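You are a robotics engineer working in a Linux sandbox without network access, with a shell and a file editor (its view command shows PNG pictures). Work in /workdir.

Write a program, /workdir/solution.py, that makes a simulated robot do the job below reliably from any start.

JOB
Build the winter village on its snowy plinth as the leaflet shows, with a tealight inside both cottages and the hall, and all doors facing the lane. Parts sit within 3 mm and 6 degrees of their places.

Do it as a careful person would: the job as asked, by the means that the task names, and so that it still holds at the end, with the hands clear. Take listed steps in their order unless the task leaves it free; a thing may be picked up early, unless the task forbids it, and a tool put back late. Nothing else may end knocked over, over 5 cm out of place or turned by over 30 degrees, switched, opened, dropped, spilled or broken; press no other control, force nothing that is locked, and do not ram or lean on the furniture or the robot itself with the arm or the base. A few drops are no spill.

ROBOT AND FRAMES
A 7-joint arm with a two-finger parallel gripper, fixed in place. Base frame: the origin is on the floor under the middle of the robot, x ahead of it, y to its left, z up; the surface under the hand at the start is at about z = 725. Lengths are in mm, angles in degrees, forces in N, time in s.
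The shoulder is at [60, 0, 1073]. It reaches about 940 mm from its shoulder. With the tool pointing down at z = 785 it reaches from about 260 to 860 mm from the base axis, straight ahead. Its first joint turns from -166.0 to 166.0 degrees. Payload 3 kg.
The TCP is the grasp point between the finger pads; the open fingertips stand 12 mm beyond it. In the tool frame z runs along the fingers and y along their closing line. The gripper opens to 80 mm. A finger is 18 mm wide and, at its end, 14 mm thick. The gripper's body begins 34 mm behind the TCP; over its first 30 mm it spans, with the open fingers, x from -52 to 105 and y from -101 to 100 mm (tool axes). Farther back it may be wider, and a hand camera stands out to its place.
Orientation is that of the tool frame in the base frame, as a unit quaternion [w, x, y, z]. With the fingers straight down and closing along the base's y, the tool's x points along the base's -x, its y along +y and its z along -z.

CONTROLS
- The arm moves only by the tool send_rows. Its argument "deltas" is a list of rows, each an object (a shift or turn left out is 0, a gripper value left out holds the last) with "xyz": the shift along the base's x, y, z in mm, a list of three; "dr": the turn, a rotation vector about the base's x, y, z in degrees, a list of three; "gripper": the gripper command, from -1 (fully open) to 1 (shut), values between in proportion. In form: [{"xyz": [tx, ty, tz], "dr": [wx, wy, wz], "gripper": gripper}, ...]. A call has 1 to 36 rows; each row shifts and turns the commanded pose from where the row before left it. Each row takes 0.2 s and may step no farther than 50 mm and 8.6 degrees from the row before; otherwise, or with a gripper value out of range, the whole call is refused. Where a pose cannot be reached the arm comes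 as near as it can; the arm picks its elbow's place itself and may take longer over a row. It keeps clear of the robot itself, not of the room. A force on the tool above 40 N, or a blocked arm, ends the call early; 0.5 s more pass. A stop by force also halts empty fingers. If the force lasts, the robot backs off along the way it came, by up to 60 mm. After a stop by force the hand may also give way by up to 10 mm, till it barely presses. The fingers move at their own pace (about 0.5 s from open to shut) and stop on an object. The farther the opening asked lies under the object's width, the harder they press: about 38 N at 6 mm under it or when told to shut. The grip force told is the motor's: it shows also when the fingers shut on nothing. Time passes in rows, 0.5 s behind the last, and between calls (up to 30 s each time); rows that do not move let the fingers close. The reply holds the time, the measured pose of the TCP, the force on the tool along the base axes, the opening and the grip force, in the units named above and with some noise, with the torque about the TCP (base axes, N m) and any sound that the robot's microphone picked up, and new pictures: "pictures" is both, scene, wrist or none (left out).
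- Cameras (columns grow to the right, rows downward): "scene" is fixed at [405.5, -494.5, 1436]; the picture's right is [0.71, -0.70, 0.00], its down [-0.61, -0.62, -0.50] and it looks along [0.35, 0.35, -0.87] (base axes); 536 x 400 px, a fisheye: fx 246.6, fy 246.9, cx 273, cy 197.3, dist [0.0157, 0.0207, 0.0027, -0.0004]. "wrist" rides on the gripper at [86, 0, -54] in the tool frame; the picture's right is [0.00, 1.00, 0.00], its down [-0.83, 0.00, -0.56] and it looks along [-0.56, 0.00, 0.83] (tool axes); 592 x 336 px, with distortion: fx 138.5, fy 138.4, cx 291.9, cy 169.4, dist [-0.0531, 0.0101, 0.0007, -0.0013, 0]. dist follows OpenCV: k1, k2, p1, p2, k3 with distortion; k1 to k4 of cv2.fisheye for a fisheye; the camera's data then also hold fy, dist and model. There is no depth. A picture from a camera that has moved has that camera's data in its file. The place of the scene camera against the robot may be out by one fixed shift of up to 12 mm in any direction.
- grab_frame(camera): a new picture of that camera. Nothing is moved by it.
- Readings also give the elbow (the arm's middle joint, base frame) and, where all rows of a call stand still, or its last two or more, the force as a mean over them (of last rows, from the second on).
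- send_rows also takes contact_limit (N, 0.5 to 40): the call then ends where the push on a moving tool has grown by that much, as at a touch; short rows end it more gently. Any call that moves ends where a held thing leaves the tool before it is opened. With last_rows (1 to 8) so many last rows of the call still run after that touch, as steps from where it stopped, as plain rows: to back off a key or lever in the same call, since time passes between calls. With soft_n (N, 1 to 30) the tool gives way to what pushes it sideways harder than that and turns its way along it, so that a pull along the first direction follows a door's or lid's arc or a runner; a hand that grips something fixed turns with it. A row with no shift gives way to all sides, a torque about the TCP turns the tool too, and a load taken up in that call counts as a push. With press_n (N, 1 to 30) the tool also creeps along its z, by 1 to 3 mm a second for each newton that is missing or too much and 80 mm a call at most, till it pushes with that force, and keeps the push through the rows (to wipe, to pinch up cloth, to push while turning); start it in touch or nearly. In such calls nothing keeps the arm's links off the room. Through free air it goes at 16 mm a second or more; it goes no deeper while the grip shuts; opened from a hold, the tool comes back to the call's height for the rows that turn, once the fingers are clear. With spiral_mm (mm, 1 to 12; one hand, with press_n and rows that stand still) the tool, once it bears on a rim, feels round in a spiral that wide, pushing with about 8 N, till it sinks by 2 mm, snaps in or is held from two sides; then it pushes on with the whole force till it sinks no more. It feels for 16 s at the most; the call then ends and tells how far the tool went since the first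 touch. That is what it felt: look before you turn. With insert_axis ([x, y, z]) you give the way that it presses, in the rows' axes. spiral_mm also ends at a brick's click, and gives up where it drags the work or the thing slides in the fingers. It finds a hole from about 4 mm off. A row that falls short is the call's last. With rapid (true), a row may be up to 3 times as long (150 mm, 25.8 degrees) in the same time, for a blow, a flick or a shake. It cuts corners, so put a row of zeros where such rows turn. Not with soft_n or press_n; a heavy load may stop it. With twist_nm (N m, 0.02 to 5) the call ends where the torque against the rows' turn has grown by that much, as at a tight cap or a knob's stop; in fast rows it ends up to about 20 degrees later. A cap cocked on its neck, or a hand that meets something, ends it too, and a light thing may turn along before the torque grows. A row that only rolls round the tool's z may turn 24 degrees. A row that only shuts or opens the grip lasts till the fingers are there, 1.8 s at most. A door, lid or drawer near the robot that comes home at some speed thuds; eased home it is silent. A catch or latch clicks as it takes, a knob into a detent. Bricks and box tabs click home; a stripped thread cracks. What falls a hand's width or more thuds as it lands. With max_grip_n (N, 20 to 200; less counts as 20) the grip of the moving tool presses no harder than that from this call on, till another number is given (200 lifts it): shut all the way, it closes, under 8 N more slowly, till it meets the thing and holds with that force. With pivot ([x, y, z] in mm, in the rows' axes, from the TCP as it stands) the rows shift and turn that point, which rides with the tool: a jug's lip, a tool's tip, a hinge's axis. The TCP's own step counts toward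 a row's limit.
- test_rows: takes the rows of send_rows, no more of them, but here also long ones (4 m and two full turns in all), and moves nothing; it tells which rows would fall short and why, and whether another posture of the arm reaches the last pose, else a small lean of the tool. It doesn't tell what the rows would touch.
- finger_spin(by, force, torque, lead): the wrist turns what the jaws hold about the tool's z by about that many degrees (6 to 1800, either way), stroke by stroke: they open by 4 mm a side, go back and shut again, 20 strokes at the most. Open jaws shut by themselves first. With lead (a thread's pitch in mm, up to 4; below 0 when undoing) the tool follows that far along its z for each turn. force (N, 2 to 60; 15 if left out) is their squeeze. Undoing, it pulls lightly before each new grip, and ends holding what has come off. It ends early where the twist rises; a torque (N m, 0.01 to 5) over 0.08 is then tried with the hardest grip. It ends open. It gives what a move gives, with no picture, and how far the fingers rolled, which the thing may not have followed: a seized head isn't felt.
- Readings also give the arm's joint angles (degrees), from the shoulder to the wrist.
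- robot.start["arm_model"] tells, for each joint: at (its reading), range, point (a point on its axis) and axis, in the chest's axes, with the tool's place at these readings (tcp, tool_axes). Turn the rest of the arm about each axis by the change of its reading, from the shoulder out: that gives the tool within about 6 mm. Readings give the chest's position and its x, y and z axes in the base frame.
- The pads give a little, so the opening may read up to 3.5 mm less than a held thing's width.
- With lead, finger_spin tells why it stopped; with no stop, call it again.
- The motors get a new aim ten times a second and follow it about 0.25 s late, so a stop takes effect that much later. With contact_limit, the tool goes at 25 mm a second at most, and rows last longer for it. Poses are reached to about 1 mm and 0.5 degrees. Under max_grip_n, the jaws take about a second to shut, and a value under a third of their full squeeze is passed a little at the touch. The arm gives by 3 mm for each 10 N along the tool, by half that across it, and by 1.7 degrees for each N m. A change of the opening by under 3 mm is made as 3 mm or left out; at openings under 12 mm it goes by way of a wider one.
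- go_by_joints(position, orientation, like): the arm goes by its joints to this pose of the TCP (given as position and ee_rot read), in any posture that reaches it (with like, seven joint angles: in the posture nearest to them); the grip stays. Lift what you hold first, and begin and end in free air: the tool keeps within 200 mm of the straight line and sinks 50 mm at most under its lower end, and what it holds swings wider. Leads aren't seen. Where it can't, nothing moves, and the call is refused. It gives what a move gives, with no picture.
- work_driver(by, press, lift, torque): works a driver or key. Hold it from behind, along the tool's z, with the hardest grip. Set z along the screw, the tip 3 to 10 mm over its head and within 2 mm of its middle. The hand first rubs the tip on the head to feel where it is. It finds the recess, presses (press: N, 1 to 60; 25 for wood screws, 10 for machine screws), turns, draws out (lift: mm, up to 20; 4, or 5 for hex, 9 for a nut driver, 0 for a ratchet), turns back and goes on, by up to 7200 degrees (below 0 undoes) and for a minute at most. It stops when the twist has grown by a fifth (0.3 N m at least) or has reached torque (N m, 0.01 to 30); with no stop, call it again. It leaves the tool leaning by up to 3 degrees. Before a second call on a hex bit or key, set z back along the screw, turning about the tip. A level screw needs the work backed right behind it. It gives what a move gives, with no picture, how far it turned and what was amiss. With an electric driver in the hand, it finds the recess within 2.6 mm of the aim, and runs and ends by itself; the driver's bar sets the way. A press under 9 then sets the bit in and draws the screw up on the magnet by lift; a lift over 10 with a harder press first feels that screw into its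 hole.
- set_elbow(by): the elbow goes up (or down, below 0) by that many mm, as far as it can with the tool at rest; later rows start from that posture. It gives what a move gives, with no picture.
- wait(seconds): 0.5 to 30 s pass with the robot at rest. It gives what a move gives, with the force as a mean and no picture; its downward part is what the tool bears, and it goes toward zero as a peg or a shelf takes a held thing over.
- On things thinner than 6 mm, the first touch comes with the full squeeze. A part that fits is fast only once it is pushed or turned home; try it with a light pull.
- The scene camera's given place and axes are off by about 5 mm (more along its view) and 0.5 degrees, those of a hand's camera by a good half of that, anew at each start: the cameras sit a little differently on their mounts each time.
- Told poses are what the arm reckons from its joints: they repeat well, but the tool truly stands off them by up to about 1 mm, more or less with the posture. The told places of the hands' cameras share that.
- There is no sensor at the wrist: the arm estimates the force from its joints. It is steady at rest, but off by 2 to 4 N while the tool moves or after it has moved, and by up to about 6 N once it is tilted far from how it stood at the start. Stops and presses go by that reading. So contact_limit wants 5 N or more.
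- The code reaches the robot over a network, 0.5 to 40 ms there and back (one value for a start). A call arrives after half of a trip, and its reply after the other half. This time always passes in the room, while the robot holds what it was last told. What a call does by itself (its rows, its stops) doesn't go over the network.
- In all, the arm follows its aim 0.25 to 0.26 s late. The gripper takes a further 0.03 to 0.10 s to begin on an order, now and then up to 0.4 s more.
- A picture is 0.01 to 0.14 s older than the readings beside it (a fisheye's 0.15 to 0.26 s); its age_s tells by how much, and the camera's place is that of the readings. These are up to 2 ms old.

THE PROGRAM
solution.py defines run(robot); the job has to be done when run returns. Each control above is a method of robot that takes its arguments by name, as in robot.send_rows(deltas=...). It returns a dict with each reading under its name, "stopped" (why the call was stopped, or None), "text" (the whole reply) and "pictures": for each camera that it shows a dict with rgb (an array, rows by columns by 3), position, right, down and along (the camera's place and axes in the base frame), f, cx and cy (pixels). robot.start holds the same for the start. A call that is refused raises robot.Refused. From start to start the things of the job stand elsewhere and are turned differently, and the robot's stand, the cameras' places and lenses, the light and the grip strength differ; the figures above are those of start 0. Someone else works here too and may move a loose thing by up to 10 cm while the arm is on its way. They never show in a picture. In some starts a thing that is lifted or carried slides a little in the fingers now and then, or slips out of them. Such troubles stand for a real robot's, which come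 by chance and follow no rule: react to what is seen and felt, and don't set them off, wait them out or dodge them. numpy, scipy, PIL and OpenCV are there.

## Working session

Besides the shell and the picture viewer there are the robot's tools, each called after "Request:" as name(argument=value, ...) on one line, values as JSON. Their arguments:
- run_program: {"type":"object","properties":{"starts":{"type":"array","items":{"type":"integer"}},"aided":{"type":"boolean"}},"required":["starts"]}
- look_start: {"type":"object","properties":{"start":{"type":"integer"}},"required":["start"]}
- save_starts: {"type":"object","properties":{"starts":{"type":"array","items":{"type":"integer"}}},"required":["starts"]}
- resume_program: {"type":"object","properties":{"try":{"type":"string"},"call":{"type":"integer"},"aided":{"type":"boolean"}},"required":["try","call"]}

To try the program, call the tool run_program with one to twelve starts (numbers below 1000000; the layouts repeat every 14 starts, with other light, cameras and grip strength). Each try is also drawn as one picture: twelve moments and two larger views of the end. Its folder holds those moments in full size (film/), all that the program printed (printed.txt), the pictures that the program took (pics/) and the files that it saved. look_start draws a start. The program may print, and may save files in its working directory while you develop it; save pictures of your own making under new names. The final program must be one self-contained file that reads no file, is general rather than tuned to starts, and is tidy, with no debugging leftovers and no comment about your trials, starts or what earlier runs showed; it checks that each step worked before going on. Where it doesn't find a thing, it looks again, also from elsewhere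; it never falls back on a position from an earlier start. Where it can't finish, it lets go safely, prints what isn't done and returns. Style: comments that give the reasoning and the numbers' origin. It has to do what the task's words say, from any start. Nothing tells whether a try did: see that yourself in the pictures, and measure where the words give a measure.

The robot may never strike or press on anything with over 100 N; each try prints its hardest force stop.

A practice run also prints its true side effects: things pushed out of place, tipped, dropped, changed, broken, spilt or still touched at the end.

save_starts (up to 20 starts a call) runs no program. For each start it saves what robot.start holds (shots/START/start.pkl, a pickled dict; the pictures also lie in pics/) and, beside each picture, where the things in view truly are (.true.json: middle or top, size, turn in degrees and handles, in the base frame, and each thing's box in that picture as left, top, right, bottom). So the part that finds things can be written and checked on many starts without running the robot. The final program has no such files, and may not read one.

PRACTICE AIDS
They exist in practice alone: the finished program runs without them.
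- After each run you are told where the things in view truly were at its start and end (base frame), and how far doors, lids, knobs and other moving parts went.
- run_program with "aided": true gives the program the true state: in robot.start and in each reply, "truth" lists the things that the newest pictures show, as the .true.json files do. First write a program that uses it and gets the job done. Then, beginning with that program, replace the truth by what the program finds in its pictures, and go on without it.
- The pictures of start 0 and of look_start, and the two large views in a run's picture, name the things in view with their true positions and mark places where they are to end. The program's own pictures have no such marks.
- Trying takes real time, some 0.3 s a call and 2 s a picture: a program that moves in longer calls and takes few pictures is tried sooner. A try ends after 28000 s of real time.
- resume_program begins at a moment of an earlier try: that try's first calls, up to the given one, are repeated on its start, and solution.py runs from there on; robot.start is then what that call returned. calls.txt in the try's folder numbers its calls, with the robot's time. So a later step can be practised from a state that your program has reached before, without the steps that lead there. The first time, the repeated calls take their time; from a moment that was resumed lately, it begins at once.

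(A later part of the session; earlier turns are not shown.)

```bash
cd /workdir && cat src/20_parts.py src/30_view.py
```

```text
# ---------------------------------------------------------------------------- the hand and kit

FULL_GAP = 80.0
CAMERA_PLACE = (86, 0, -54)
TABLE = 725.0           # as told; the plinth's pictures refine it
# Kept from each joint's end for the corrections that follow a plan. The elbow needs little, since
# the arm can swing it aside.
JOINT_RESERVE = np.array([8, 8, 8, 2, 8, 5, 6])


@functools.cache
def fingers(gap):
    """The pads (told: 18 x 14, ending 12 beyond the TCP) and the shanks that flare behind them."""
    solids = []
    for side in (-1, 1):
        solids.append(box(18, 14, -10, 12, y=side * (gap / 2 + 7)))
        solids.append(np.vstack([rectangle(18, 12, -9, y=side * (gap / 2 + 9)),
                                 rectangle(22, 24, -35, y=side * (gap / 2 + 18))]))
    return Shape([(None, solid) for solid in solids], spacing=3)


@functools.cache
def hand_outline(gap):
    """What the hand covers in its own pictures."""
    return Shape([(None, box(60, 202, -100, -35))] + [(None, s.corners) for s in fingers(gap).solids], spacing=50)


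# The told extents of the gripper's body, split into the pieces that the scene camera shows.
HAND_BODY = Shape([(None, corners) for corners in (
    np.vstack([rectangle(46, 202, -34), rectangle(64, 204, -100)]),      # palm
    box(30, 48, -100, -42, x=-38),                                       # box at its back
    box(36, 34, -86, -44, x=90),                                         # camera
    box(90, 16, -112, -72, x=45),                                        # camera's stalk
    box(110, 204, -165, -100), box(130, 130, -280, -165))], spacing=5)   # wrist

# Two opposite faces to pinch: the tool's yaws on the part, the width between the faces, how far
# they run to either side of the middle (0 on turned parts), and their bottom and top.
Faces = collections.namedtuple('Faces', 'yaws width run bottom top')
# Spots (x, z) on a front wall's marks and beside them, and the weights of log red, green and blue
# by which the marks stand out by about 1.
Front = collections.namedtuple('Front', 'marks plain weights')
ACROSS_X, ACROSS_Y, ANY_SIDE, ALL_ROUND = (90, 270), (0, 180), range(0, 360, 90), range(0, 360, 15)


class Kind:
    """A sort of part, measured from pictures. Its origin is the middle of its foot.

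    period is the turn after which its outline repeats (0: round), depth how far its foot ends under
    the top that it is set into, and front tells the wall with the door, which looks along -y.
    """

    def __init__(self, name, solids, rims=(), period=0, faces=(), depth=7.0, front=None, **looks):
        self.name, self.period, self.faces, self.depth, self.front = name, period, faces, depth, front
        self.shape = Shape(solids, rims, **looks)
        self.colours = sorted({solid.colour for solid in self.shape.solids} - {None})

    def footprint(self, colour):
        """The outline from above of the pieces in one colour, and the heights at which it holds."""
        corners = np.vstack([solid.corners for solid in self.shape.solids if solid.colour == colour])
        reach = np.linalg.norm(corners[:, :2], axis=1)
        widest = corners[reach > reach.max() - 0.7, 2]
        heights = (widest.min() + 2, widest.max() - 2) if np.ptp(widest) > 30 else (widest.mean(),)
        return corners[ConvexHull(corners[:, :2]).vertices], heights


def walls(name, colour, width, depth, faces, front):
    """An open box, 62 high, with walls of 4."""
    rims = [rectangle(width - 8, depth - 8, 62), rectangle(width - 8, depth - 8, 0)[::-1]]
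    return Kind(name, [(colour, box(width, depth, 0, 62))], rims, 180, faces, front=front)


def cottage(colour, weights):
    # The brown door hardly shows on red, but only the front has windows in a gable wall.
    return walls(f'{colour} cottage', colour, 58, 76,
                 [Faces(ACROSS_X, 58, 38, 12, 62), Faces(ACROSS_Y, 76, 29, 12, 62)],
                 Front([(-12, 48), (12, 48), (12, 28)], [(-12, 59), (0, 58), (12, 59), (12, 10), (0, 10)], weights))


def roof(name, length, ridge, axis):
    """Two slopes on a spigot that fits the walls; it is taken by its chimney."""
    spigot = (length - 15.6, 48.4) if axis == 'x' else (48.4, length - 15.6)
    top = ridge + 18
    return Kind(name, [('white', prism([(0, ridge), (-32, 8.5), (32, 8.5), (-31, 7), (31, 7)], length, axis)),
                       ('brown', box(16, 16, ridge - 10, top - 2)), ('white', box(16.5, 16.5, top - 2, top)),
                       (None, box(*spigot, 0, 7.5))], period=180, faces=[Faces(ANY_SIDE, 16, 8, ridge - 8, top)])


CHURCH_DOOR = Front(*([(x, z) for x in (-out, out) for z in (14, 20, 26)] for out in (3, 15)), (0, -0.5, 0))
SOCKET = 27.6
TEALIGHT = Kind('tealight', [('white', lathe((38, 0), (38, 20))), ('amber', lathe((5.5, 20), (8, 26), (1, 36)))],
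                faces=[Faces(ALL_ROUND, 38, 0, 0, 20)], depth=12.0)
RED, BLUE = cottage('red', (0, 0.7, 0)), cottage('blue', (1, 0, -1))
HALL = walls('hall', 'cream', 100, 58, [Faces(ACROSS_Y, 58, 50, 12, 62)], CHURCH_DOOR)
SHORT_ROOF, LONG_ROOF = roof('short roof', 82, 41, 'y'), roof('long roof', 106, 43, 'x')
TOWER = Kind('tower', [('cream', box(42, 42, 0, 88))], [rectangle(SOCKET, SOCKET, 88)], 90,
             [Faces(ANY_SIDE, 42, 21, 40, 88)], front=CHURCH_DOOR)
BELFRY = Kind('belfry', [('brown', box(38, 38, 7, 39)), (None, box(26, 26, 0, 7.5))],
              [rectangle(SOCKET, SOCKET, 39)], 90, [Faces(ANY_SIDE, 38, 19, 10, 39)])
SPIRE = Kind('spire', [('teal', np.vstack([box(41, 41, 7, 18), rectangle(5, 5, 59)])), (None, box(26, 26, 0, 7.5)),
                       ('amber', lathe((2, 60), (5.4, 62), (5.4, 63.5), (2, 65.4)))],
             period=90, faces=[Faces(ANY_SIDE, 41, 20, 7, 18)])
LAMP = Kind('lamp', [('black', lathe((24, 0), (24, 7), (6, 10))), ('black', lathe((5, 8), (5, 56))),
                     ('amber', lathe((15, 55), (15, 66.5))), ('black', lathe((17, 66.5), (17, 67.2), (1, 76)))],
            faces=[Faces(ALL_ROUND, 17, 0, 55, 67)])
FIR = Kind('fir', [('brown', lathe((30, 0), (30, 9))), ('green', lathe((36, 11), (36, 21), (18, 31))),
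                   ('green', lathe((28, 31.5), (28, 39), (13.5, 50))), ('green', lathe((20, 50), (20, 58), (0, 76)))],
           faces=[Faces(ALL_ROUND, 20, 0, 50, 58)], dark=True)
# Only a hand that lies along the fence has room in front of the church, so it is pinched endwise.
FENCE = Kind('fence', [('white', box(80, 18, 0, 7)), ('brown', box(75, 4, 7, 35.5))],
             period=180, faces=[Faces(ACROSS_X, 75, 2, 10, 33), Faces(ACROSS_Y, 4, 37, 10, 33)])

# The leaflet's steps 2 to 8: each part, its x and y on the plinth, and the step it stands on, if
# any. The lane lies on the plinth's -y side, so no part is turned against the plinth.
Step = collections.namedtuple('Step', 'name kind x y on', defaults=[None])
STEPS = [
    Step("red cottage's tealight", TEALIGHT, -165, 40), Step("hall's tealight", TEALIGHT, 34, 50),
    Step("blue cottage's tealight", TEALIGHT, 168, 40),
    Step('red cottage', RED, -165, 40), Step('hall', HALL, 34, 50), Step('blue cottage', BLUE, 168, 40),
    Step("red cottage's roof", SHORT_ROOF, -165, 40, 'red cottage'), Step("hall's roof", LONG_ROOF, 34, 50, 'hall'),
    Step("blue cottage's roof", SHORT_ROOF, 168, 40, 'blue cottage'),
    Step('tower', TOWER, -62, 50), Step('belfry', BELFRY, -62, 50, 'tower'), Step('spire', SPIRE, -62, 50, 'belfry'),
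    Step('fence', FENCE, -35, -62), Step('left lamp', LAMP, -118, -62), Step('right lamp', LAMP, 75, -68),
    Step('left fir', FIR, -190, -62), Step('middle fir', FIR, 108, -20), Step('right fir', FIR, 185, -62)]
PLINTH_TOP, RECESS_FLOOR, WELL_FLOOR, PLAY = 22.0, 15.0, 10.0, 0.8


def recess(step):
    """The rim of the recess that takes a step's part: its foot, with the play all round."""
    width, depth = np.ptp(step.kind.shape.solids[0].corners[:, :2], axis=0) + 2 * PLAY
    if step.kind.period:
        return rectangle(width, depth, PLINTH_TOP, step.x, step.y)
    return ring(width, PLINTH_TOP, step.x, step.y, corners=24)


RECESSES = [recess(step) for step in STEPS if step.on is None and step.kind is not TEALIGHT]
PLINTH = Kind('plinth', [('white', box(440, 200, 0, PLINTH_TOP))], RECESSES, period=360, spacing=4.0)
# An A3 card that stands like a tent; its printed side looks along -y.
LEAFLET = Kind('leaflet', [('white', prism([(-98, 0), (97, 0), (22, 278), (25, 278)], 420, 'x'))],
               period=360, spacing=8.0)

# ------------------------------------------------------------------------------------ pictures

CLEAR_EDGE = 0.08       # contrast from which an edge stands well above the pictures' grain


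class Camera:
    """The hand's camera: its lens, and its true place on the tool as far as it is known."""

    def __init__(self, start):
        picture = start['pictures']['wrist']
        self.focal = np.array([picture['f'], picture.get('fy', picture['f'])])
        # The told centre counts from the first pixel's corner, arrays from its middle.
        self.centre = np.array([picture['cx'], picture['cy']]) - 0.5
        self.dist = np.array(picture['dist'], float)
        self.told_mount = frame(CAMERA_PLACE)
        self.told_mount[:3, :3] = told_pose(start)[:3, :3].T @ self.axes(picture)
        self.mount = self.told_mount.copy()

    @staticmethod
    def axes(picture):
        return Rotation.from_matrix(np.c_[picture['right'], picture['down'], picture['along']]).as_matrix()

    def project(self, points):
        """Pixels of points given in the camera's frame; those behind it fall far outside."""
        k1, k2, p1, p2, k3 = self.dist
        depth = np.maximum(points[..., 2], 1e-3)
        x, y = (np.clip(points[..., i] / depth, -4, 4) for i in (0, 1))
        r2 = x * x + y * y
        gain = 1 + r2 * (k1 + r2 * (k2 + r2 * k3))
        return np.stack([x * gain + 2 * p1 * x * y + p2 * (r2 + 2 * x * x),
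                         y * gain + p1 * (r2 + 2 * y * y) + 2 * p2 * x * y], -1) * self.focal + self.centre

    def rays(self, pixels):
        flat = ((np.asarray(pixels, float) - self.centre) / self.focal).reshape(-1, 1, 2)
        ideal = cv2.undistortPointsIter(flat, np.eye(3), self.dist, None, None, (cv2.TERM_CRITERIA_COUNT, 30, 0))
        return np.c_[ideal.reshape(-1, 2), np.ones(len(flat))]


def told_pose(reply):
    pose = frame(reply['position'])
    pose[:3, :3] = Rotation.from_quat(np.roll(reply['ee_rot'], -1)).as_matrix()
    return pose


def sample(image, pixels):
    """The image, interpolated at pixels of any leading shape."""
    flat = pixels.reshape(-1, 2).astype(np.float32)
    rows = np.pad(flat, ((0, 1024 - len(flat) % 1024), (0, 0))).reshape(-1, 1024, 2)
    values = cv2.remap(image, rows, None, cv2.INTER_CUBIC, borderMode=cv2.BORDER_REPLICATE)
    return values.reshape(-1, *image.shape[2:])[:len(flat)].reshape(*pixels.shape[:-1], *image.shape[2:])


class View:
    """One picture of the hand's camera, with the pose of the tool and of its fingers."""

    def __init__(self, camera, reply):
        picture = reply['pictures']['wrist']
        self.camera = camera
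        # The picture's axes are told more finely than the tool's quaternion.
        self.tool = frame(reply['position'])
        self.tool[:3, :3] = camera.axes(picture) @ camera.told_mount[:3, :3].T
        self.hand = hand_outline(round(reply['finger_gap']))
        # Lenses blur light, not its coded values: edges lie true only in linear light.
        self.light = cv2.GaussianBlur((picture['rgb'].astype(np.float32) / 255) ** 2.2, (0, 0), 0.6)
        self.colours = None

    def free(self):
        """1 where the picture looks past the hand, 0 on the hand and along the border."""
        rows, columns = self.light.shape[:2]
        pixels = np.stack(np.meshgrid(np.arange(1.5, columns, 4), np.arange(1.5, rows, 4)), -1)
        far = carry(self.camera.mount, 300 * self.camera.rays(pixels))
        hidden = self.hand.hides(far, self.camera.mount[:3, 3], 2).reshape(pixels.shape[:2])
        hidden[[0, -1]] = hidden[:, [0, -1]] = True
        return cv2.resize((~hidden).astype(np.uint8), (columns, rows), interpolation=cv2.INTER_NEAREST)

    @property
    def pose(self):
        return self.tool @ self.camera.mount

    def project(self, points):
        return self.camera.project(carry(invert(self.pose), points))

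    def shows(self, points, others=()):
        """Whether points are in the picture and hidden by neither the hand nor other things."""
        pixels = self.project(points)
        seen = ((pixels > 5) & (pixels < np.array(self.light.shape[1::-1]) - 6)).all(axis=1)
        eye = self.pose[:3, 3]
        for shape, pose in [(self.hand, self.tool)] + [(other.shape, other.pose) for other in others]:
            back = invert(pose)
            seen[seen] = ~shape.hides(carry(back, points[seen]), carry(back, eye), 1.5)
        return seen

    def paint(self, image, corner, points, value):
        """Fills the outline of points in a cutting of the picture that begins at corner."""
        outline = cv2.convexHull(((self.project(points) - corner).clip(-2000, 2000) * 16).round().astype(np.int32))
        cv2.fillConvexPoly(image, outline, value, shift=4)

    def find_edges(self, points, directions, reach):
        """Looks for the edge near each point, across its direction and up to reach pixels away.

        Returns the pixels found, the normals searched along and the edges' contrast.
        """
        pixels = self.project(points)
        along = unit(self.project(points + 0.5 * directions) - pixels)
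        normals = along[:, ::-1] * (1, -1)
        offsets = np.arange(-reach - 1, reach + 1.1, 0.25)
        lines = pixels[:, None] + offsets[:, None] * normals[:, None]
        profile = sum(sample(self.light, lines + k * along[:, None]) for k in (-1, 0, 1)) / 3
        slope = np.linalg.norm(profile[:, 4:] - profile[:, :-4], axis=2)
        offsets = offsets[2:-2]
        # Contrast is judged against the local light, so that dark edges count like bright ones.
        contrast = slope / np.sqrt(profile[:, 2:-2].mean(axis=2).clip(0) + 0.01)
        peaks = (slope[:, 1:-1] >= slope[:, :-2]) & (slope[:, 1:-1] > slope[:, 2:])
        merit = peaks * np.sqrt(contrast[:, 1:-1]) * np.exp(-0.5 * (offsets[1:-1] / reach) ** 2)
        rows, best = np.arange(len(points)), merit.argmax(axis=1) + 1
        before, peak, after = (slope[rows, best + k] for k in (-1, 0, 1))
        shift = offsets[best] + 0.125 * np.clip((after - before) / (2 * peak - before - after + 1e-9), -1, 1)
        return pixels + shift[:, None] * normals, normals, contrast[rows, best] * (merit.max(axis=1) > 0)


def edges_in(view, thing, others):
    """The thing's edge samples that a view shows, in the thing's own frame."""
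    eye = view.pose[:3, 3]
    edges = thing.shape.seen_edges(carry(invert(thing.pose), eye))
    return edges[view.shows(carry(thing.pose, edges[:, :3]), in_the_way(others, eye, thing))]


def in_sight(view, thing, others):
    """The share of the thing's edges that a view shows, of those that face it."""
    return len(edges_in(view, thing, others)) / len(thing.shape.seen_edges(carry(invert(thing.pose), view.pose[:3, 3])))


def in_the_way(others, eye, thing):
    """Those of the other things that come near the line of sight to a thing."""
    sight = thing.middle - eye

    def is_near(other):
        along = np.clip((other.middle - eye) @ sight / (sight @ sight), 0, 1)
        return np.linalg.norm(eye + along * sight - other.middle) < other.shape.size + thing.shape.size

    return [other for other in others if other is not thing and is_near(other)]


def fit(thing, views, spread, others=(), reaches=(3, 2, 1.3), axes=np.eye(3), calibrate=False):
    """Moves a thing till its edges lie on those in the views; returns the share of them that do.

    spread tells how far the pose may be out, along and about the given axes. With calibrate, the
    camera's place on the tool is fitted as well. Round by round, edges are sought less far away.
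    """
    camera, probe = views[0].camera, 0.05
    freedoms = np.kron(np.eye(2), axes.T) * np.array(spread)[:, None]
    # The camera's place is told to about 3 mm and 0.3 degrees.
    slack = np.diag([3, 3, 3, 0.3, 0.3, 0.3]) if calibrate else np.zeros((0, 6))
    first, amounts, share = thing.pose, np.zeros(6 + len(slack)), 0.0
    if calibrate:
        amounts[6:] = step_between(camera.told_mount, camera.mount) / slack.diagonal()
    shown = [(view, edges) for view in views if len(edges := edges_in(view, thing, others)) >= 8]
    for reach in reaches if shown else ():
        misses, rates, weights = [], [], []
        for view, edges in shown:
            local, points = edges[:, :3], carry(thing.pose, edges[:, :3])
            found, normals, contrast = view.find_edges(points, edges[:, 3:6] @ thing.pose[:3, :3].T, reach)
            pixels = view.project(points)
            moved = [view.project(carry(nudge(thing.pose, probe * step), local)) for step in freedoms]
            moved += [camera.project(carry(invert(view.tool @ nudge(camera.mount, probe * step)), points))
                      for step in slack]
            rates.append(((np.array(moved) - pixels) * normals).sum(axis=2).T / probe)
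            misses.append(((found - pixels) * normals).sum(axis=1))
            weights.append(np.clip(contrast / CLEAR_EDGE, 0, 1) ** 2)
        misses, rates, weights = (np.concatenate(rows) for rows in (misses, rates, weights))
        change = np.zeros(len(amounts))
        for _ in range(8):
            # Far misses are other edges. Neighbouring samples err alike, so each counts for a pixel.
            trust = weights / (1 + ((misses - rates @ change) / (reach / 4)) ** 2)
            change = np.linalg.solve((rates.T * trust) @ rates + np.eye(len(amounts)),
                                     (rates.T * trust) @ misses - amounts)
        amounts += change
        thing.pose = nudge(first, amounts[:6] @ freedoms)
        if calibrate:
            camera.mount = nudge(camera.told_mount, amounts[6:] @ slack)
        share = np.mean(weights * (np.abs(misses - rates @ change) < 0.6))
    return share
```

```bash
cd /workdir && cat src/40_find.py
```

```text
# ------------------------------------------------------------------------------ finding things

# Hue and its spread in the plane of log(red / green) and log(blue / green), measured against grey.
HUES = {'red': (0, 12), 'brown': (-33, 20), 'cream': (-72, 14), 'amber': (-70, 20),
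        'green': (-137, 13), 'teal': (-161, 10), 'blue': (132, 25)}
SNOW_TO_MAT = 3.2       # how much brighter the plinth is than the grey mat
LEAST_MERIT = 0.15
SHARP_RANGE = 600.0     # from farther away a small part covers too few pixels to tell


def grid(pose, width, depth, cell):
    """Rows of points that cover a rectangle round the pose's origin."""
    x, y = np.meshgrid(np.arange(-width / 2, width / 2 + 1, cell), np.arange(-depth / 2, depth / 2 + 1, cell))
    return carry(pose, np.stack([x, y, 0 * x], -1))


def mosaic(views, images, points, others=()):
    """The mean of the views' images at a grid of points; near views count more."""
    flat = points.reshape(-1, 3)
    total, weight = np.zeros(len(flat)), np.full(len(flat), 0.02)
    for view, image in zip(views, images):
        trust = ramp(np.linalg.norm(flat - view.pose[:3, 3], axis=1), SHARP_RANGE + 150, 200) ** 2
        near = np.flatnonzero(trust)
        pixels = view.project(flat[near])
        seen = sample(view.free, pixels) > 0
        for other in others:
            back = invert(other.pose)
            seen &= ~other.shape.hides(carry(back, flat[near]), carry(back, view.pose[:3, 3]), 3)
        total[near[seen]] += trust[near[seen]] * sample(image, pixels[seen])
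        weight[near[seen]] += trust[near[seen]]
    return (total / weight).reshape(points.shape[:2]).astype(np.float32)


def match_plans(layers, points, yaws):
    """How well plans fit their mosaics at each point of the grid, and at which of the yaws.

    A layer is a mosaic with a plan: outlines painted over one another, each with 1 where the
    mosaic should be high, -1 where it should be low, or 0.
    """
    across = points[0, 1] - points[0, 0]
    cell, turn = np.linalg.norm(across), np.degrees(np.arctan2(across[1], across[0]))
    matches = np.zeros((len(yaws), *points.shape[:2]), np.float32)
    for match, yaw in zip(matches, yaws):
        for flat, plan in layers:
            half = int(np.linalg.norm(plan[0][0], axis=1).max() / cell) + 1
            shades = np.zeros((2 * half + 1, 2 * half + 1), np.float32)
            for outline, shade in plan:
                corners = carry(frame(yaw=yaw - turn), outline)[:, :2] / cell + half
                cv2.fillConvexPoly(shades, (corners * 16).round().astype(np.int32), shade, shift=4)
            shades /= np.where(shades > 0, (shades > 0).sum(), (shades < 0).sum())
            match += cv2.filter2D(flat, -1, shades, borderType=cv2.BORDER_CONSTANT)
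    return matches.max(axis=0), np.array(yaws)[matches.argmax(axis=0)]


def best_places(layers, points, yaws, count=1):
    match, yaw = match_plans(layers, points, yaws)
    peaks = np.flatnonzero((match == cv2.dilate(match, np.ones((7, 7)))) & (match >= 0.4 * match.max()))
    peaks = peaks[np.argsort(-match.flat[peaks])][:count]
    return [frame(points.reshape(-1, 3)[peak], yaw.flat[peak]) for peak in peaks]


def widened(outline, by):
    """A round or rectangular outline, moved outwards by so much."""
    half = np.abs(outline[:, :2]).max(axis=0)
    return outline * (*((half + by).clip(0) / half), 0)


def find_plinth(views, height):
    """Seeks a bright slab with dark recesses, which needs no knowledge of the light."""
    points = grid(frame([450, 100, height + PLINTH_TOP]), 1500, 1700, 5)
    blues = [np.log(view.light[..., 2] + 0.02) for view in views]
    flat = mosaic(views, [blue - cv2.blur(blue, (61, 61)) for blue in blues], points)
    plan = [(rectangle(490, 250, 0), -1), (rectangle(440, 200, 0), 1)] + [(rim, -1) for rim in RECESSES]
    return raised(best_places([(flat, plan)], points, range(0, 360, 3))[0], -PLINTH_TOP)


class Table:
    """The grey mat with the kit on it. Its y points away from the robot, at the wall behind it."""

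    def __init__(self, plinth, views, shoulder):
        self.plinth, self.leaflet = plinth, []
        away = np.sign(plinth.pose[:2, 1] @ (plinth.pose[:2, 3] - shoulder[:2]))
        self.pose, self.size = frame(plinth.pose[:3, 3], yaw_of(plinth.pose) + 90 - 90 * away), (900, 400)
        # The light's colour is the same in all pictures, and the snow shows it.
        snow = np.median(np.vstack([self.snow_in(view) for view in views]), axis=0)
        self.cast = snow / snow[1]

    def snow_in(self, view):
        points = raised(self.plinth.pose, PLINTH_TOP)
        points = grid(points, 420, 180, 15).reshape(-1, 3)
        return sample(view.light, view.project(points[view.shows(points)]))

    def colour(self, view, name):
        """How well each pixel of the view has the colour (0 to 1)."""
        if view.colours is None:
            light = view.light / self.cast
            light = np.log(light / self.exposure(view, light) + 0.02)
            red, blue, shade = light[..., 0] - light[..., 1], light[..., 2] - light[..., 1], light.mean(axis=2)
            strength, hue = np.hypot(red, blue), np.degrees(np.arctan2(blue, red))
            found = {paint: ramp(strength, 0.12, 0.3) * np.exp(-0.25 * (wrap(hue - middle) / spread) ** 4)
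                     for paint, (middle, spread) in HUES.items()}
            found['amber'] *= ramp(shade, -1.2, -0.6)
            found['white'] = ramp(strength, 0.3, 0.18) * ramp(shade, 0.25, 0.6)
            found['black'] = ramp(strength, 0.4, 0.25) * ramp(shade, -0.5, -1.1)
            found['mat'] = ramp(strength, 0.18, 0.1) * ramp(np.abs(shade + 0.2), 0.9, 0.7)
            view.colours = {paint: (255 * image).astype(np.uint8) for paint, image in found.items()}
        return view.colours[name] / np.float32(255)

    def exposure(self, view, light):
        """How bright the mat is in this picture: each one is exposed anew."""
        points = grid(self.pose, *self.size, 20).reshape(-1, 3)
        points = points[np.linalg.norm(points - view.pose[:3, 3], axis=1) < SHARP_RANGE]
        spots = sample(light, view.project(points[view.shows(points, [self.plinth, *self.leaflet])])).clip(1e-3)
        grey = spots[np.ptp(np.log(spots), axis=1) < 0.15]
        if len(grey) >= 20:
            return np.median(grey)
        snow = self.snow_in(view)
        return np.median(snow[:, 1]) / SNOW_TO_MAT if len(snow) >= 20 else np.median(light)

    def measure(self, views):
        """Finds the rectangle that holds the most mat and the least else."""
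        cell = 10.0
        points = grid(self.pose, 1800, 1200, cell)
        mat = mosaic(views, [self.colour(view, 'mat') for view in views], points, self.leaflet)
        for thing in (self.plinth, *self.leaflet):
            mat[thing.shape.distance(carry(invert(thing.pose), points) + (0, 0, 1)) < 10] = 1
        best, middle = (-np.inf,), np.array(mat.shape[::-1]) // 2
        for turn in np.arange(-15, 15.1, 0.5):
            turned = cv2.warpAffine(mat, cv2.getRotationMatrix2D(middle.astype(float), turn, 1), mat.shape[::-1]) - 0.45
            spans = [slice(at - 10, at + 10) for at in middle]
            for axis in (0, 1) * 2:
                gains = turned[spans[1]].sum(axis=0) if axis == 0 else turned[:, spans[0]].sum(axis=1)
                sums, at = np.r_[0, gains.cumsum()], middle[axis]
                spans[axis] = slice(sums[:at].argmin(), at + sums[at:].argmax())
            best = max(best, (turned[spans[1], spans[0]].sum(), turn, spans), key=lambda entry: entry[0])
        _, turn, spans = best
        centre = (np.array([span.start + span.stop - 1 for span in spans]) / 2 - middle) * cell
        self.pose = self.pose @ frame(yaw=turn) @ frame([*centre, 0])
        self.size = tuple((span.stop - span.start) * cell for span in spans)

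    def find_leaflet(self, views):
        """Seeks the white card's lower edge behind the plinth; tells how well its outline fits."""
        points = grid(self.pose, *self.size, 5)
        white = mosaic(views, [self.colour(view, 'white') for view in views], points)
        white[self.plinth.shape.distance(carry(invert(self.plinth.pose), points) + (0, 0, 1)) < 20] = 0
        plan = [(rectangle(470, 80, 0, y=-87), -1), (rectangle(420, 50, 0, y=-72), 1)]
        foot = best_places([(white, plan)], points, yaw_of(self.pose) + np.arange(-30, 31))[0]
        # White parts beside it mislead along that edge, so its ends are sought higher up.
        face = foot @ frame([0, -38, 140]) @ frame(yaw=90, pitch=-66.6) @ frame(yaw=-90)
        strip = mosaic(views, [self.colour(view, 'white') for view in views], grid(face, 900, 100, 5)).mean(axis=0)
        shift = 5 * np.convolve(strip, np.ones(85), 'same').argmax() - 450
        leaflet = Thing(LEAFLET, foot @ frame([shift, 0, 0]))
        self.leaflet = [leaflet]
        return fit(leaflet, views, upright(LEAFLET, 10, 2), reaches=(5, 3, 2))

    def inside(self, points):
        """How far points lie inside the mat's edges."""
        return (np.array(self.size) / 2 - np.abs(carry(invert(self.pose), points)[..., :2])).min(axis=-1)

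    def likeness(self, thing, views, others=()):
        """How well the thing's colours fill its outline in the views and end there (up to 1).

        None if no view shows enough of it.
        """
        paints = thing.kind.colours
        sums, weights = np.zeros((2, len(paints))), np.zeros((2, len(paints)))
        for view in views:
            eye = view.pose[:3, 3]
            pixels = view.project(carry(thing.pose, thing.shape.corners))
            low = np.maximum(pixels.min(axis=0) - 5, 0).astype(int)
            high = np.minimum(pixels.max(axis=0) + 6, view.free.shape[::-1]).astype(int)
            distance = np.linalg.norm(thing.middle - eye)
            if (high - low < 8).any() or distance > SHARP_RANGE + thing.shape.size or np.abs(pixels).max() > 1500:
                continue
            window = np.s_[low[1]:high[1], low[0]:high[0]]
            labels, free = np.zeros(high[::-1] - low[::-1], np.uint8), view.free[window].copy()
            for solid in thing.shape.solids:
                if solid.colour:
                    view.paint(labels, low, carry(thing.pose, solid.corners), paints.index(solid.colour) + 1)
            if len(thing.shape.rims) == 2:
                # The ground shows through a box that is open at both ends.
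                openings = np.zeros((2, *free.shape), np.uint8)
                for opening, rim in zip(openings, thing.shape.rims):
                    view.paint(opening, low, carry(thing.pose, rim), 1)
                free[openings.all(axis=0)] = 0
            for other in in_the_way(others, eye, thing):
                # A nearer thing hides this one. A farther one only says nothing about its surround.
                cover = np.zeros_like(free)
                for solid in other.shape.solids:
                    view.paint(cover, low, carry(other.pose, solid.corners), 1)
                in_front = other.shape.hides(carry(invert(other.pose), thing.middle[None]),
                                             carry(invert(other.pose), eye), thing.shape.size / 2)[0]
                free[(cover > 0) & ((in_front and other.kind is not PLINTH) | (labels == 0))] = 0
            free = free > 0
            if (free & (labels > 0)).sum() < 0.35 * max((labels > 0).sum(), 20):
                continue
            near, far = (cv2.dilate(labels, np.ones((k, k), np.uint8)) > 0 for k in (3, 7))
            for index, paint in enumerate(paints):
                image = self.colour(view, paint)[window]
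                for side, region in enumerate((labels == index + 1, far & ~near)):
                    sums[side, index] += image[region & free].sum()
                    weights[side, index] += (region & free).sum()
        if not weights[0].any():
            return None
        # Small marks such as a chimney or a flame count for more than their area.
        fill, spill = sums / np.maximum(weights, 1)
        return np.average(fill - spill, weights=np.sqrt(weights[0]))

    def merit(self, thing, views, others, shift=4):
        """Fits a standing part to the nearest views; tells how well its outline and colours agree."""
        near = sorted(views, key=lambda view: np.linalg.norm(view.pose[:3, 3] - thing.middle))[:8]
        edges = fit(thing, near, upright(thing.kind, shift, 5), others, reaches=(4, 3, 2, 1.3, 1.3))
        likeness = self.likeness(thing, near, others)
        return None if likeness is None else likeness * edges

    def candidates(self, kind, count, views, others, points):
        """The likeliest upright places of a kind of part on a grid of points, each with its merit."""
        free = self.inside(points) > -10
        for other in others:
            free &= other.shape.distance(carry(invert(other.pose), points) + (0, 0, 10)) > 0
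        layers = []
        for colour in kind.colours:
            # A point inside a part has the part's colour from wherever it is seen.
            outline, heights = kind.footprint(colour)
            images = [self.colour(view, colour) for view in views]
            flat = np.min([mosaic(views, images, points + (0, 0, z), self.leaflet) for z in heights], axis=0)
            plan = [(widened(outline, by), shade) for by, shade in ((11, -1), (2, 0), (-2, 1))]
            layers.append((flat * free, plan + [(widened(rim, -5), 0) for rim in kind.shape.rims]))
        things = [Thing(kind, pose) for pose in best_places(layers, points, range(0, kind.period or 1, 6), count)]
        return [(self.merit(thing, views, others) or 0, thing) for thing in things]

    def find_parts(self, kinds, views, others, around=None):
        """One upright part for each of kinds, as far as the views show them; the surest claim first."""
        wanted, found = collections.Counter(kinds), []
        # A part that was moved is within 100 mm of where it stood.
        points = grid(self.pose, *self.size, 4) if around is None else grid(
            frame([*around[:2], self.pose[2, 3]]), 360, 360, 3)
        entries = [entry for kind, count in wanted.items()
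                   for entry in self.candidates(kind, count + 3, views, others, points)]
        for merit, thing in sorted(entries, key=lambda entry: -entry[0]):
            if merit > LEAST_MERIT and wanted[thing.kind] and not any(overlap(thing, other) for other in found):
                wanted[thing.kind] -= 1
                found.append(thing)
        return found


def overlap(thing, other):
    """Whether two things would stand deep in one another."""
    return thing.distance_to(other.middle) < 15 or thing.gap_to(other, 1) < -4


def door_signs(part, views, others):
    """For each turn that might put the door in its place, how strongly it shows there (about 1).

    A wall counts as seen where a millimetre of it covers 0.14 pixels even when foreshortened.
    """
    marks, plain, weights = part.kind.front
    signs = {}
    for turn in range(0, 360, part.kind.period):
        pose = part.pose @ frame(yaw=turn)
        spots, best = carry(pose, [(x, part.shape.low[1], z) for x, z in marks + plain]), 0.14
        for view in views:
            sight = view.pose[:3, 3] - spots.mean(axis=0)
            clarity = view.camera.focal[0] * (-pose[:3, 1] @ sight) / (sight @ sight)
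            if clarity > best and view.shows(spots, in_the_way(others, view.pose[:3, 3], part)).all():
                tones = np.log(sample(view.light, view.project(spots)).clip(0) + 0.005) @ weights
                signs[turn], best = np.median(tones[:len(marks)]) - np.median(tones[len(marks):]), clarity
    return signs


def upright(kind, shift, turn):
    """How far the pose of a thing that stands on a known level may be out."""
    return [shift, shift, 0.01, 0.01, 0.01, turn if kind.period else 0.01]
```

```bash
cd /workdir && cat src/50_arm.py src/60_plan.py
```

```text
# ----------------------------------------------------------------------------------------- arm

class Kinematics:
    """The arm's model, to tell what it reaches and to choose postures with the elbow up."""

    def __init__(self, start):
        model = start['arm_model']
        chest, axes = np.array(start['chest position']), np.array(start['chest axes'])
        self.zero = np.array(model['at'])
        self.low, self.high = np.array(model['range']).T
        self.points = chest + np.array(model['point']) @ axes
        self.axes = np.array(model['axis']) @ axes
        self.tool = frame(chest + np.array(model['tcp']) @ axes)
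        self.tool[:3, :3] = Rotation.from_matrix((np.array(model['tool_axes']) @ axes).T).as_matrix()
        self.shoulder = self.points[0]

    def forward(self, joints):
        """The TCP's pose, and a point and the direction of each joint's axis."""
        turns = Rotation.from_rotvec(self.axes * np.radians(joints - self.zero)[:, None]).as_matrix()
        moved, points, axes = np.eye(4), [], []
        for turn, point, axis in zip(turns, self.points, self.axes):
            points.append(carry(moved, point))
            axes.append(moved[:3, :3] @ axis)
            moved[:3, 3] += moved[:3, :3] @ (point - turn @ point)
            moved[:3, :3] = moved[:3, :3] @ turn
        return moved @ self.tool, np.array(points), np.array(axes)

    def azimuth(self, point):
        return np.degrees(np.arctan2(*(point[1::-1] - self.shoulder[1::-1])))

    def posture(self, pose):
        """Joint angles for a pose, well inside their ranges; None if there are none."""
        azimuth, middle = self.azimuth(pose[:3, 3]), (self.low[6] + self.high[6]) / 2
        joints = np.array([azimuth, 30, 0, 115, 0, 35, middle + wrap(azimuth - yaw_of(pose) - middle)])
        step = np.ones(7)
        for _ in range(30):
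            tool, points, axes = self.forward(joints)
            # 300 mm of shift weigh as much as a radian of turn.
            miss = step_between(tool, pose) * np.repeat([1 / 300, np.pi / 180], 3)
            if np.abs(miss).max() < 0.002 and abs(step[2]) < 0.5:
                # Under 40 degrees at the elbow the arm is as good as stretched.
                return joints if joints[3] > 40 else None
            rates = np.vstack([np.cross(axes, tool[:3, 3] - points).T / 300, axes.T])
            inverse = rates.T @ np.linalg.inv(rates @ rates.T + 1e-3 * np.eye(6))
            # The spare freedom draws the third joint towards zero, where the elbow is highest.
            pull = -0.3 * np.radians(joints) * (np.arange(7) == 2)
            step = np.degrees(inverse @ (miss - rates @ pull) + pull)
            joints = np.clip(joints + step * min(1, 25 / (np.abs(step).max() + 1e-9)),
                             self.low + JOINT_RESERVE, self.high - JOINT_RESERVE)
        return None


class Setback(Exception):
    """An attempt went wrong; the message tells how."""


class Arm:
    """Moves, grips and takes pictures. Every move starts from the pose that was last measured."""

    def __init__(self, robot):
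        self.robot, self.reply = robot, robot.start
        self.kinematics, self.camera = Kinematics(robot.start), Camera(robot.start)

    @property
    def pose(self):
        return told_pose(self.reply)

    @property
    def joints(self):
        return np.array(self.reply['joint angles'])

    @property
    def gap(self):
        return self.reply['finger_gap']

    def send(self, rows, **options):
        """Runs rows until one is stopped or falls short; tells whether all of them ran."""
        for first in range(0, len(rows), 36):
            self.reply = self.robot.send_rows(deltas=rows[first:first + 36], **options)
            if self.reply['stopped'] or 'out of reach' in self.reply['text']:
                return False
        return True

    def rows_along(self, poses, pace=45.0):
        """Rows through poses, each of at most pace mm and 8.4 degrees."""
        rows, last = [], self.pose
        for pose in poses:
            step = step_between(last, pose)
            count = int(max(np.linalg.norm(step[:3]) / pace, np.linalg.norm(step[3:]) / 8.4)) + 1
            rows += [{'xyz': list(step[:3] / count), 'dr': list(step[3:] / count)}] * count
            last = pose
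        return rows

    def move(self, *poses, pace=45.0, **options):
        """Goes through poses in free air."""
        if not self.send(self.rows_along(poses, pace), **options):
            raise Setback(self.reply['stopped'] or 'a pose is out of reach')

    def settle(self, pose, within):
        """Goes to a pose nearby, as closely as the joints' friction (about half a millimetre) lets it."""
        for _ in range(3):
            miss = step_between(self.pose, pose)
            if np.linalg.norm(miss[:3]) < within and np.linalg.norm(miss[3:]) < 0.6:
                break
            self.move(pose, pace=10)

    def swing(self, pose):
        """Goes to a pose by the joints, with the elbow up; tells whether there is such a way."""
        joints = self.kinematics.posture(pose)
        if joints is None:
            return False
        try:
            self.reply = self.robot.go_by_joints(
                position=list(pose[:3, 3]), like=list(joints),
                orientation=list(np.roll(Rotation.from_matrix(pose[:3, :3]).as_quat(), 1)))
        except self.robot.Refused:
            return False
        if self.reply['stopped']:
            raise Setback(self.reply['stopped'])
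        return True

    def follow(self, legs, goal):
        """Goes along a route's legs, rising or sinking between them, and on to goal."""
        # A pose that stands twice makes a still row, in which the lagging arm turns the corner.
        legs = [[leg[0], *leg] for leg in legs]
        for number, poses in enumerate((sum(legs[:-1], []), legs[-1] + [legs[-1][-1], goal])):
            arrived = self.send(self.rows_along(poses))
            if self.reply['stopped']:
                raise Setback(self.reply['stopped'])
            if number == 0 and poses and (not arrived or abs(self.joints[2]) > 15):
                # Rows let the elbow drift aside till joints run out; on the ring it is raised with little sway.
                self.swing(poses[-1])
            elif not arrived:
                self.swing(legs[-1][-1])
                self.move(goal)

    def open(self, gap):
        self.send([{'gripper': float(np.clip(1 - 2 * gap / FULL_GAP, -1, 1))}])

    def shut(self):
        self.send([{'gripper': 1.0}])

    def look(self):
        """A picture at rest: the still row outlasts the picture's age."""
        self.send([{}], pictures='wrist')
        return View(self.camera, self.reply)


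# ------------------------------------------------------------------------------------ planning

LEANS = (0, 12, -12, 24, -24, 35, -35, 45, -45)
PAD = np.array([[x, 0, z] for x in np.arange(-8.5, 9) for z in np.arange(-9.5, 12)])    # a point per mm^2
TIP_ROOM = 2.0          # between the fingertips and what lies under them, whose height is well known
ROOM_WORTH = 0.6        # what ample room for the hand is worth against a full grip
HEADROOM = 20.0         # over things on the way; rows cut their corners by about half of that

# A way to hold a part, with all the poses of the tool on it that the part's symmetry makes alike.
Grip = collections.namedtuple('Grip', 'merit width poses')
# The tool's pose on the part, and the turn on its seat that leaves the hand the most room.
Plan = collections.namedtuple('Plan', 'merit width grip turn')


def opening(width):
    """Wide enough for the errors of a close look, without reaching far towards the neighbours."""
    return min(width + 12, FULL_GAP)


def hand_at(tool, gap):
    return [Thing(fingers(round(gap)), tool), Thing(HAND_BODY, tool)]


def firmness(faces, tool):
    """How well pads at this pose hold the faces (up to 1); x runs along the faces."""
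    x, _, z = carry(tool, PAD).T
    # A turned part is touched along a line, which the pads' give widens to a few millimetres.
    touch = (np.abs(x) <= max(faces.run, 3)) & (z >= faces.bottom) & (z <= faces.top)
    if touch.sum() < 30:
        return 0.0
    return np.sqrt(touch.mean()) - abs(x[touch].mean()) / 80 - abs(x[touch].mean() - tool[0, 3]) / 60


@functools.cache
def grips(kind):
    """The ways to hold a kind of part so that it can be set into its seat, the best first."""
    part, found = Thing(kind, frame()), []
    repeat = 360 if kind.front else kind.period or 15
    for faces, lean in itertools.product(kind.faces, LEANS):
        shifts = (0, -0.6 * faces.run, 0.6 * faces.run) if faces.run > 15 else (0, -4, 4)
        for first, shift in itertools.product([yaw for yaw in faces.yaws if yaw < faces.yaws[0] + repeat], shifts):
            options = []
            for height in np.arange(faces.top + 10, faces.bottom, -1.0):
                tool = tool_frame([shift, 0, height], 0, lean)
                pads, body = hand_at(frame(yaw=first) @ tool, faces.width + 4)
                merit = firmness(faces, tool)
                # A lower grip has less room round it, so it is kept only if it holds better.
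                if (merit > (options[-1][0] + 0.01 if options else 0.25) and body.gap_to(part, 5) > 4
                        and pads.gap_to(part, 2) > 1.5 and pads.corners[:, 2].min() > kind.depth + TIP_ROOM - 0.01):
                    options.append((merit, tool))
            for merit, tool in options[::-4]:
                poses = [frame(yaw=yaw) @ tool for yaw in range(first, first + 360, repeat)]
                # A wide grip leaves the open fingers little room, and a leaning hand strains the wrist.
                found.append(Grip(merit - abs(lean) / 120 - 0.3 * (faces.width > 70), faces.width, poses))
    return sorted(found, key=lambda grip: -grip.merit)


class Planner:
    """Chooses grips and ways that keep the hand off everything on and behind the table."""

    def __init__(self, table, kinematics):
        self.table, self.kinematics = table, kinematics
        # The mat's far edge, where the wall stands, is found to about 10 mm.
        wall = Shape([(None, box(3000, 100, -100, 1500, y=table.size[1] / 2 + 40))], spacing=500)
        top = Shape([(None, box(3000, 3000, -100, 0))], spacing=500)
        self.bounds = [Thing(wall, table.pose), Thing(top, table.pose)]

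    def room(self, tool, gap, things):
        """How freely the hand stands: 1 with ample room, 0 or less where it might touch."""
        room = 1.0
        for piece, least, ample in zip(hand_at(tool, gap), (1.5, 4), (7, 16)):
            for thing in (*things, *self.bounds):
                distance = piece.gap_to(thing, ample)
                if least < distance < ample:
                    # Heights are known better than places, so less is needed underneath.
                    distance = max(distance, Thing(piece.shape, raised(piece.pose, ample - least)).gap_to(thing, ample))
                room = min(room, (distance - least) / (ample - least))
                if room <= 0:
                    return room
        return room

    def reaches(self, tool):
        """Whether the arm gets to a pose with its forearm clear of the leaflet."""
        joints = self.kinematics.posture(tool)
        if joints is None:
            return False
        points = self.kinematics.forward(joints)[1]
        forearm = np.linspace(points[3], points[5], 8)
        # The links are some 130 mm thick.
        return all(thing.shape.distance(carry(invert(thing.pose), forearm)).min() > 75 for thing in self.table.leaflet)

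    def best_pose(self, base, grip, things, liking):
        """Of a grip's poses on a part at base, the best that the arm reaches, and what it lacks."""
        rated = []
        for pose in grip.poses:
            room = self.room(base @ pose, opening(grip.width), things)
            if room > 0:
                rated.append((ROOM_WORTH * (1 - room) + liking(base @ pose), pose))
        for lack, pose in sorted(rated, key=lambda entry: entry[0]):
            if all(self.reaches(raised(base @ pose, height)) for height in (0, 130)):
                return lack, pose
        return None

    def plan(self, part, goal, things, failed=()):
        """The best grip that both takes a part and sets it at goal, unlike the poses that failed."""
        others, best = [thing for thing in things if thing is not part], None

        def for_picking(tool):
            steps = [step_between(tool, pose) for pose in failed]
            return self.strain(tool) + 0.3 * sum(np.linalg.norm(step * np.repeat([1, 0.5], 3)) < 5 for step in steps)

        def for_placing(tool):
            # Facing the plinth's middle, the camera sees the most of it.
            inwards = unit(self.table.plinth.middle - tool[:3, 3])
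            return self.strain(tool) + 0.04 * (1 + tool[:2, 0] @ inwards[:2])

        for grip in grips(part.kind):
            if best and grip.merit < best.merit + 0.1:
                break
            place = self.best_pose(goal, grip, others, for_placing)
            if place and not (best and grip.merit - place[0] <= best.merit):
                pick = self.best_pose(part.pose, grip, others, for_picking)
                if pick and not (best and grip.merit - place[0] - pick[0] <= best.merit):
                    best = Plan(grip.merit - place[0] - pick[0], grip.width, pick[1], place[1] @ invert(pick[1]))
        return best

    def twist(self, tool):
        """The tool's yaw against the arm's plane, counted from the middle of the last joint's range."""
        middle = (self.kinematics.low[6] + self.kinematics.high[6]) / 2
        return wrap(yaw_of(tool) - self.kinematics.azimuth(tool[:3, 3]) + middle)

    def strain(self, tool):
        return 0.05 * (self.twist(tool) / 150) ** 2

    def legs(self, start, goal, ring):
        """Legs of poses to goal: by way of a ring round the shoulder, with the tool upright on it."""
        stops = []
        for tool in (start, goal):
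            tilt = Rotation.from_matrix((frame(yaw=-yaw_of(tool)) @ tool @ tool_frame())[:3, :3]).as_rotvec(True)
            stops.append(np.r_[np.linalg.norm(tool[:2, 3] - self.kinematics.shoulder[:2]),
                               self.kinematics.azimuth(tool[:3, 3]), self.twist(tool), tilt])
        if ring:
            stops[1:1] = [np.r_[np.clip(stop[0], *ring), stop[1:3], 0, 0, 0] for stop in stops]
        yaw = yaw_of(start) - stops[0][1] - stops[0][2]

        def pose_of(radius, azimuth, twist, *tilt):
            place = carry(frame(self.kinematics.shoulder, azimuth), [radius, 0, 0])
            return frame(place, azimuth + twist + yaw) @ nudge(frame(), np.r_[0, 0, 0, tilt]) @ tool_frame()

        legs = []
        for first, last in zip(stops, stops[1:]):
            # Steps that one row can take.
            change = np.abs(last - first + (0, 0, last[1] - first[1], 0, 0, 0))
            count = int(max(np.linalg.norm(change[:2] / (43, 4.5)), np.linalg.norm(change[2:]) / 8)) + 1
            legs.append([pose_of(*point) for point in np.linspace(first, last, count + 1)])
        return legs

    def route(self, start, goal, pieces, things, floor):
        """Level legs to goal, each as low as lets the pieces (given in the tool's frame) pass things.

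        floor is the height that the pieces keep over everywhere. None if there is no such way.
        """
        def is_clear(tool):
            moved = [Thing(piece.shape, tool @ piece.pose) for piece in pieces]
            # Grips beside the leaflet and the wall are tight, so only the hand's least room is asked there.
            return (min(piece.corners[:, 2].min() for piece in moved) >= floor
                    and all(piece.gap_to(thing, HEADROOM) >= HEADROOM for piece in moved for thing in things)
                    and all(piece.gap_to(thing, 3) >= 3 for piece in moved for thing in self.table.leaflet + self.bounds))

        def levelled(leg, level):
            for pose in leg:
                while not is_clear(raised(pose, level - pose[2, 3])) and level < ceiling:
                    level += 10
            return [raised(pose, level - pose[2, 3]) for pose in leg]

        step = step_between(start, goal)
        near = np.linalg.norm(step[:2]) < 120 and np.linalg.norm(step[3:]) < 30
        best, ceiling = None, 1150
        for ring in ([None] if near else []) + [(420, 540), (340, 420)]:
            legs = [levelled(leg, floor) for leg in self.legs(start, goal, ring)]
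            top = max(leg[0][2, 3] for leg in legs)
            if top < ceiling:
                # Another way has to be clearly lower to be worth it.
                best, ceiling = legs, top - 40
        return best
```

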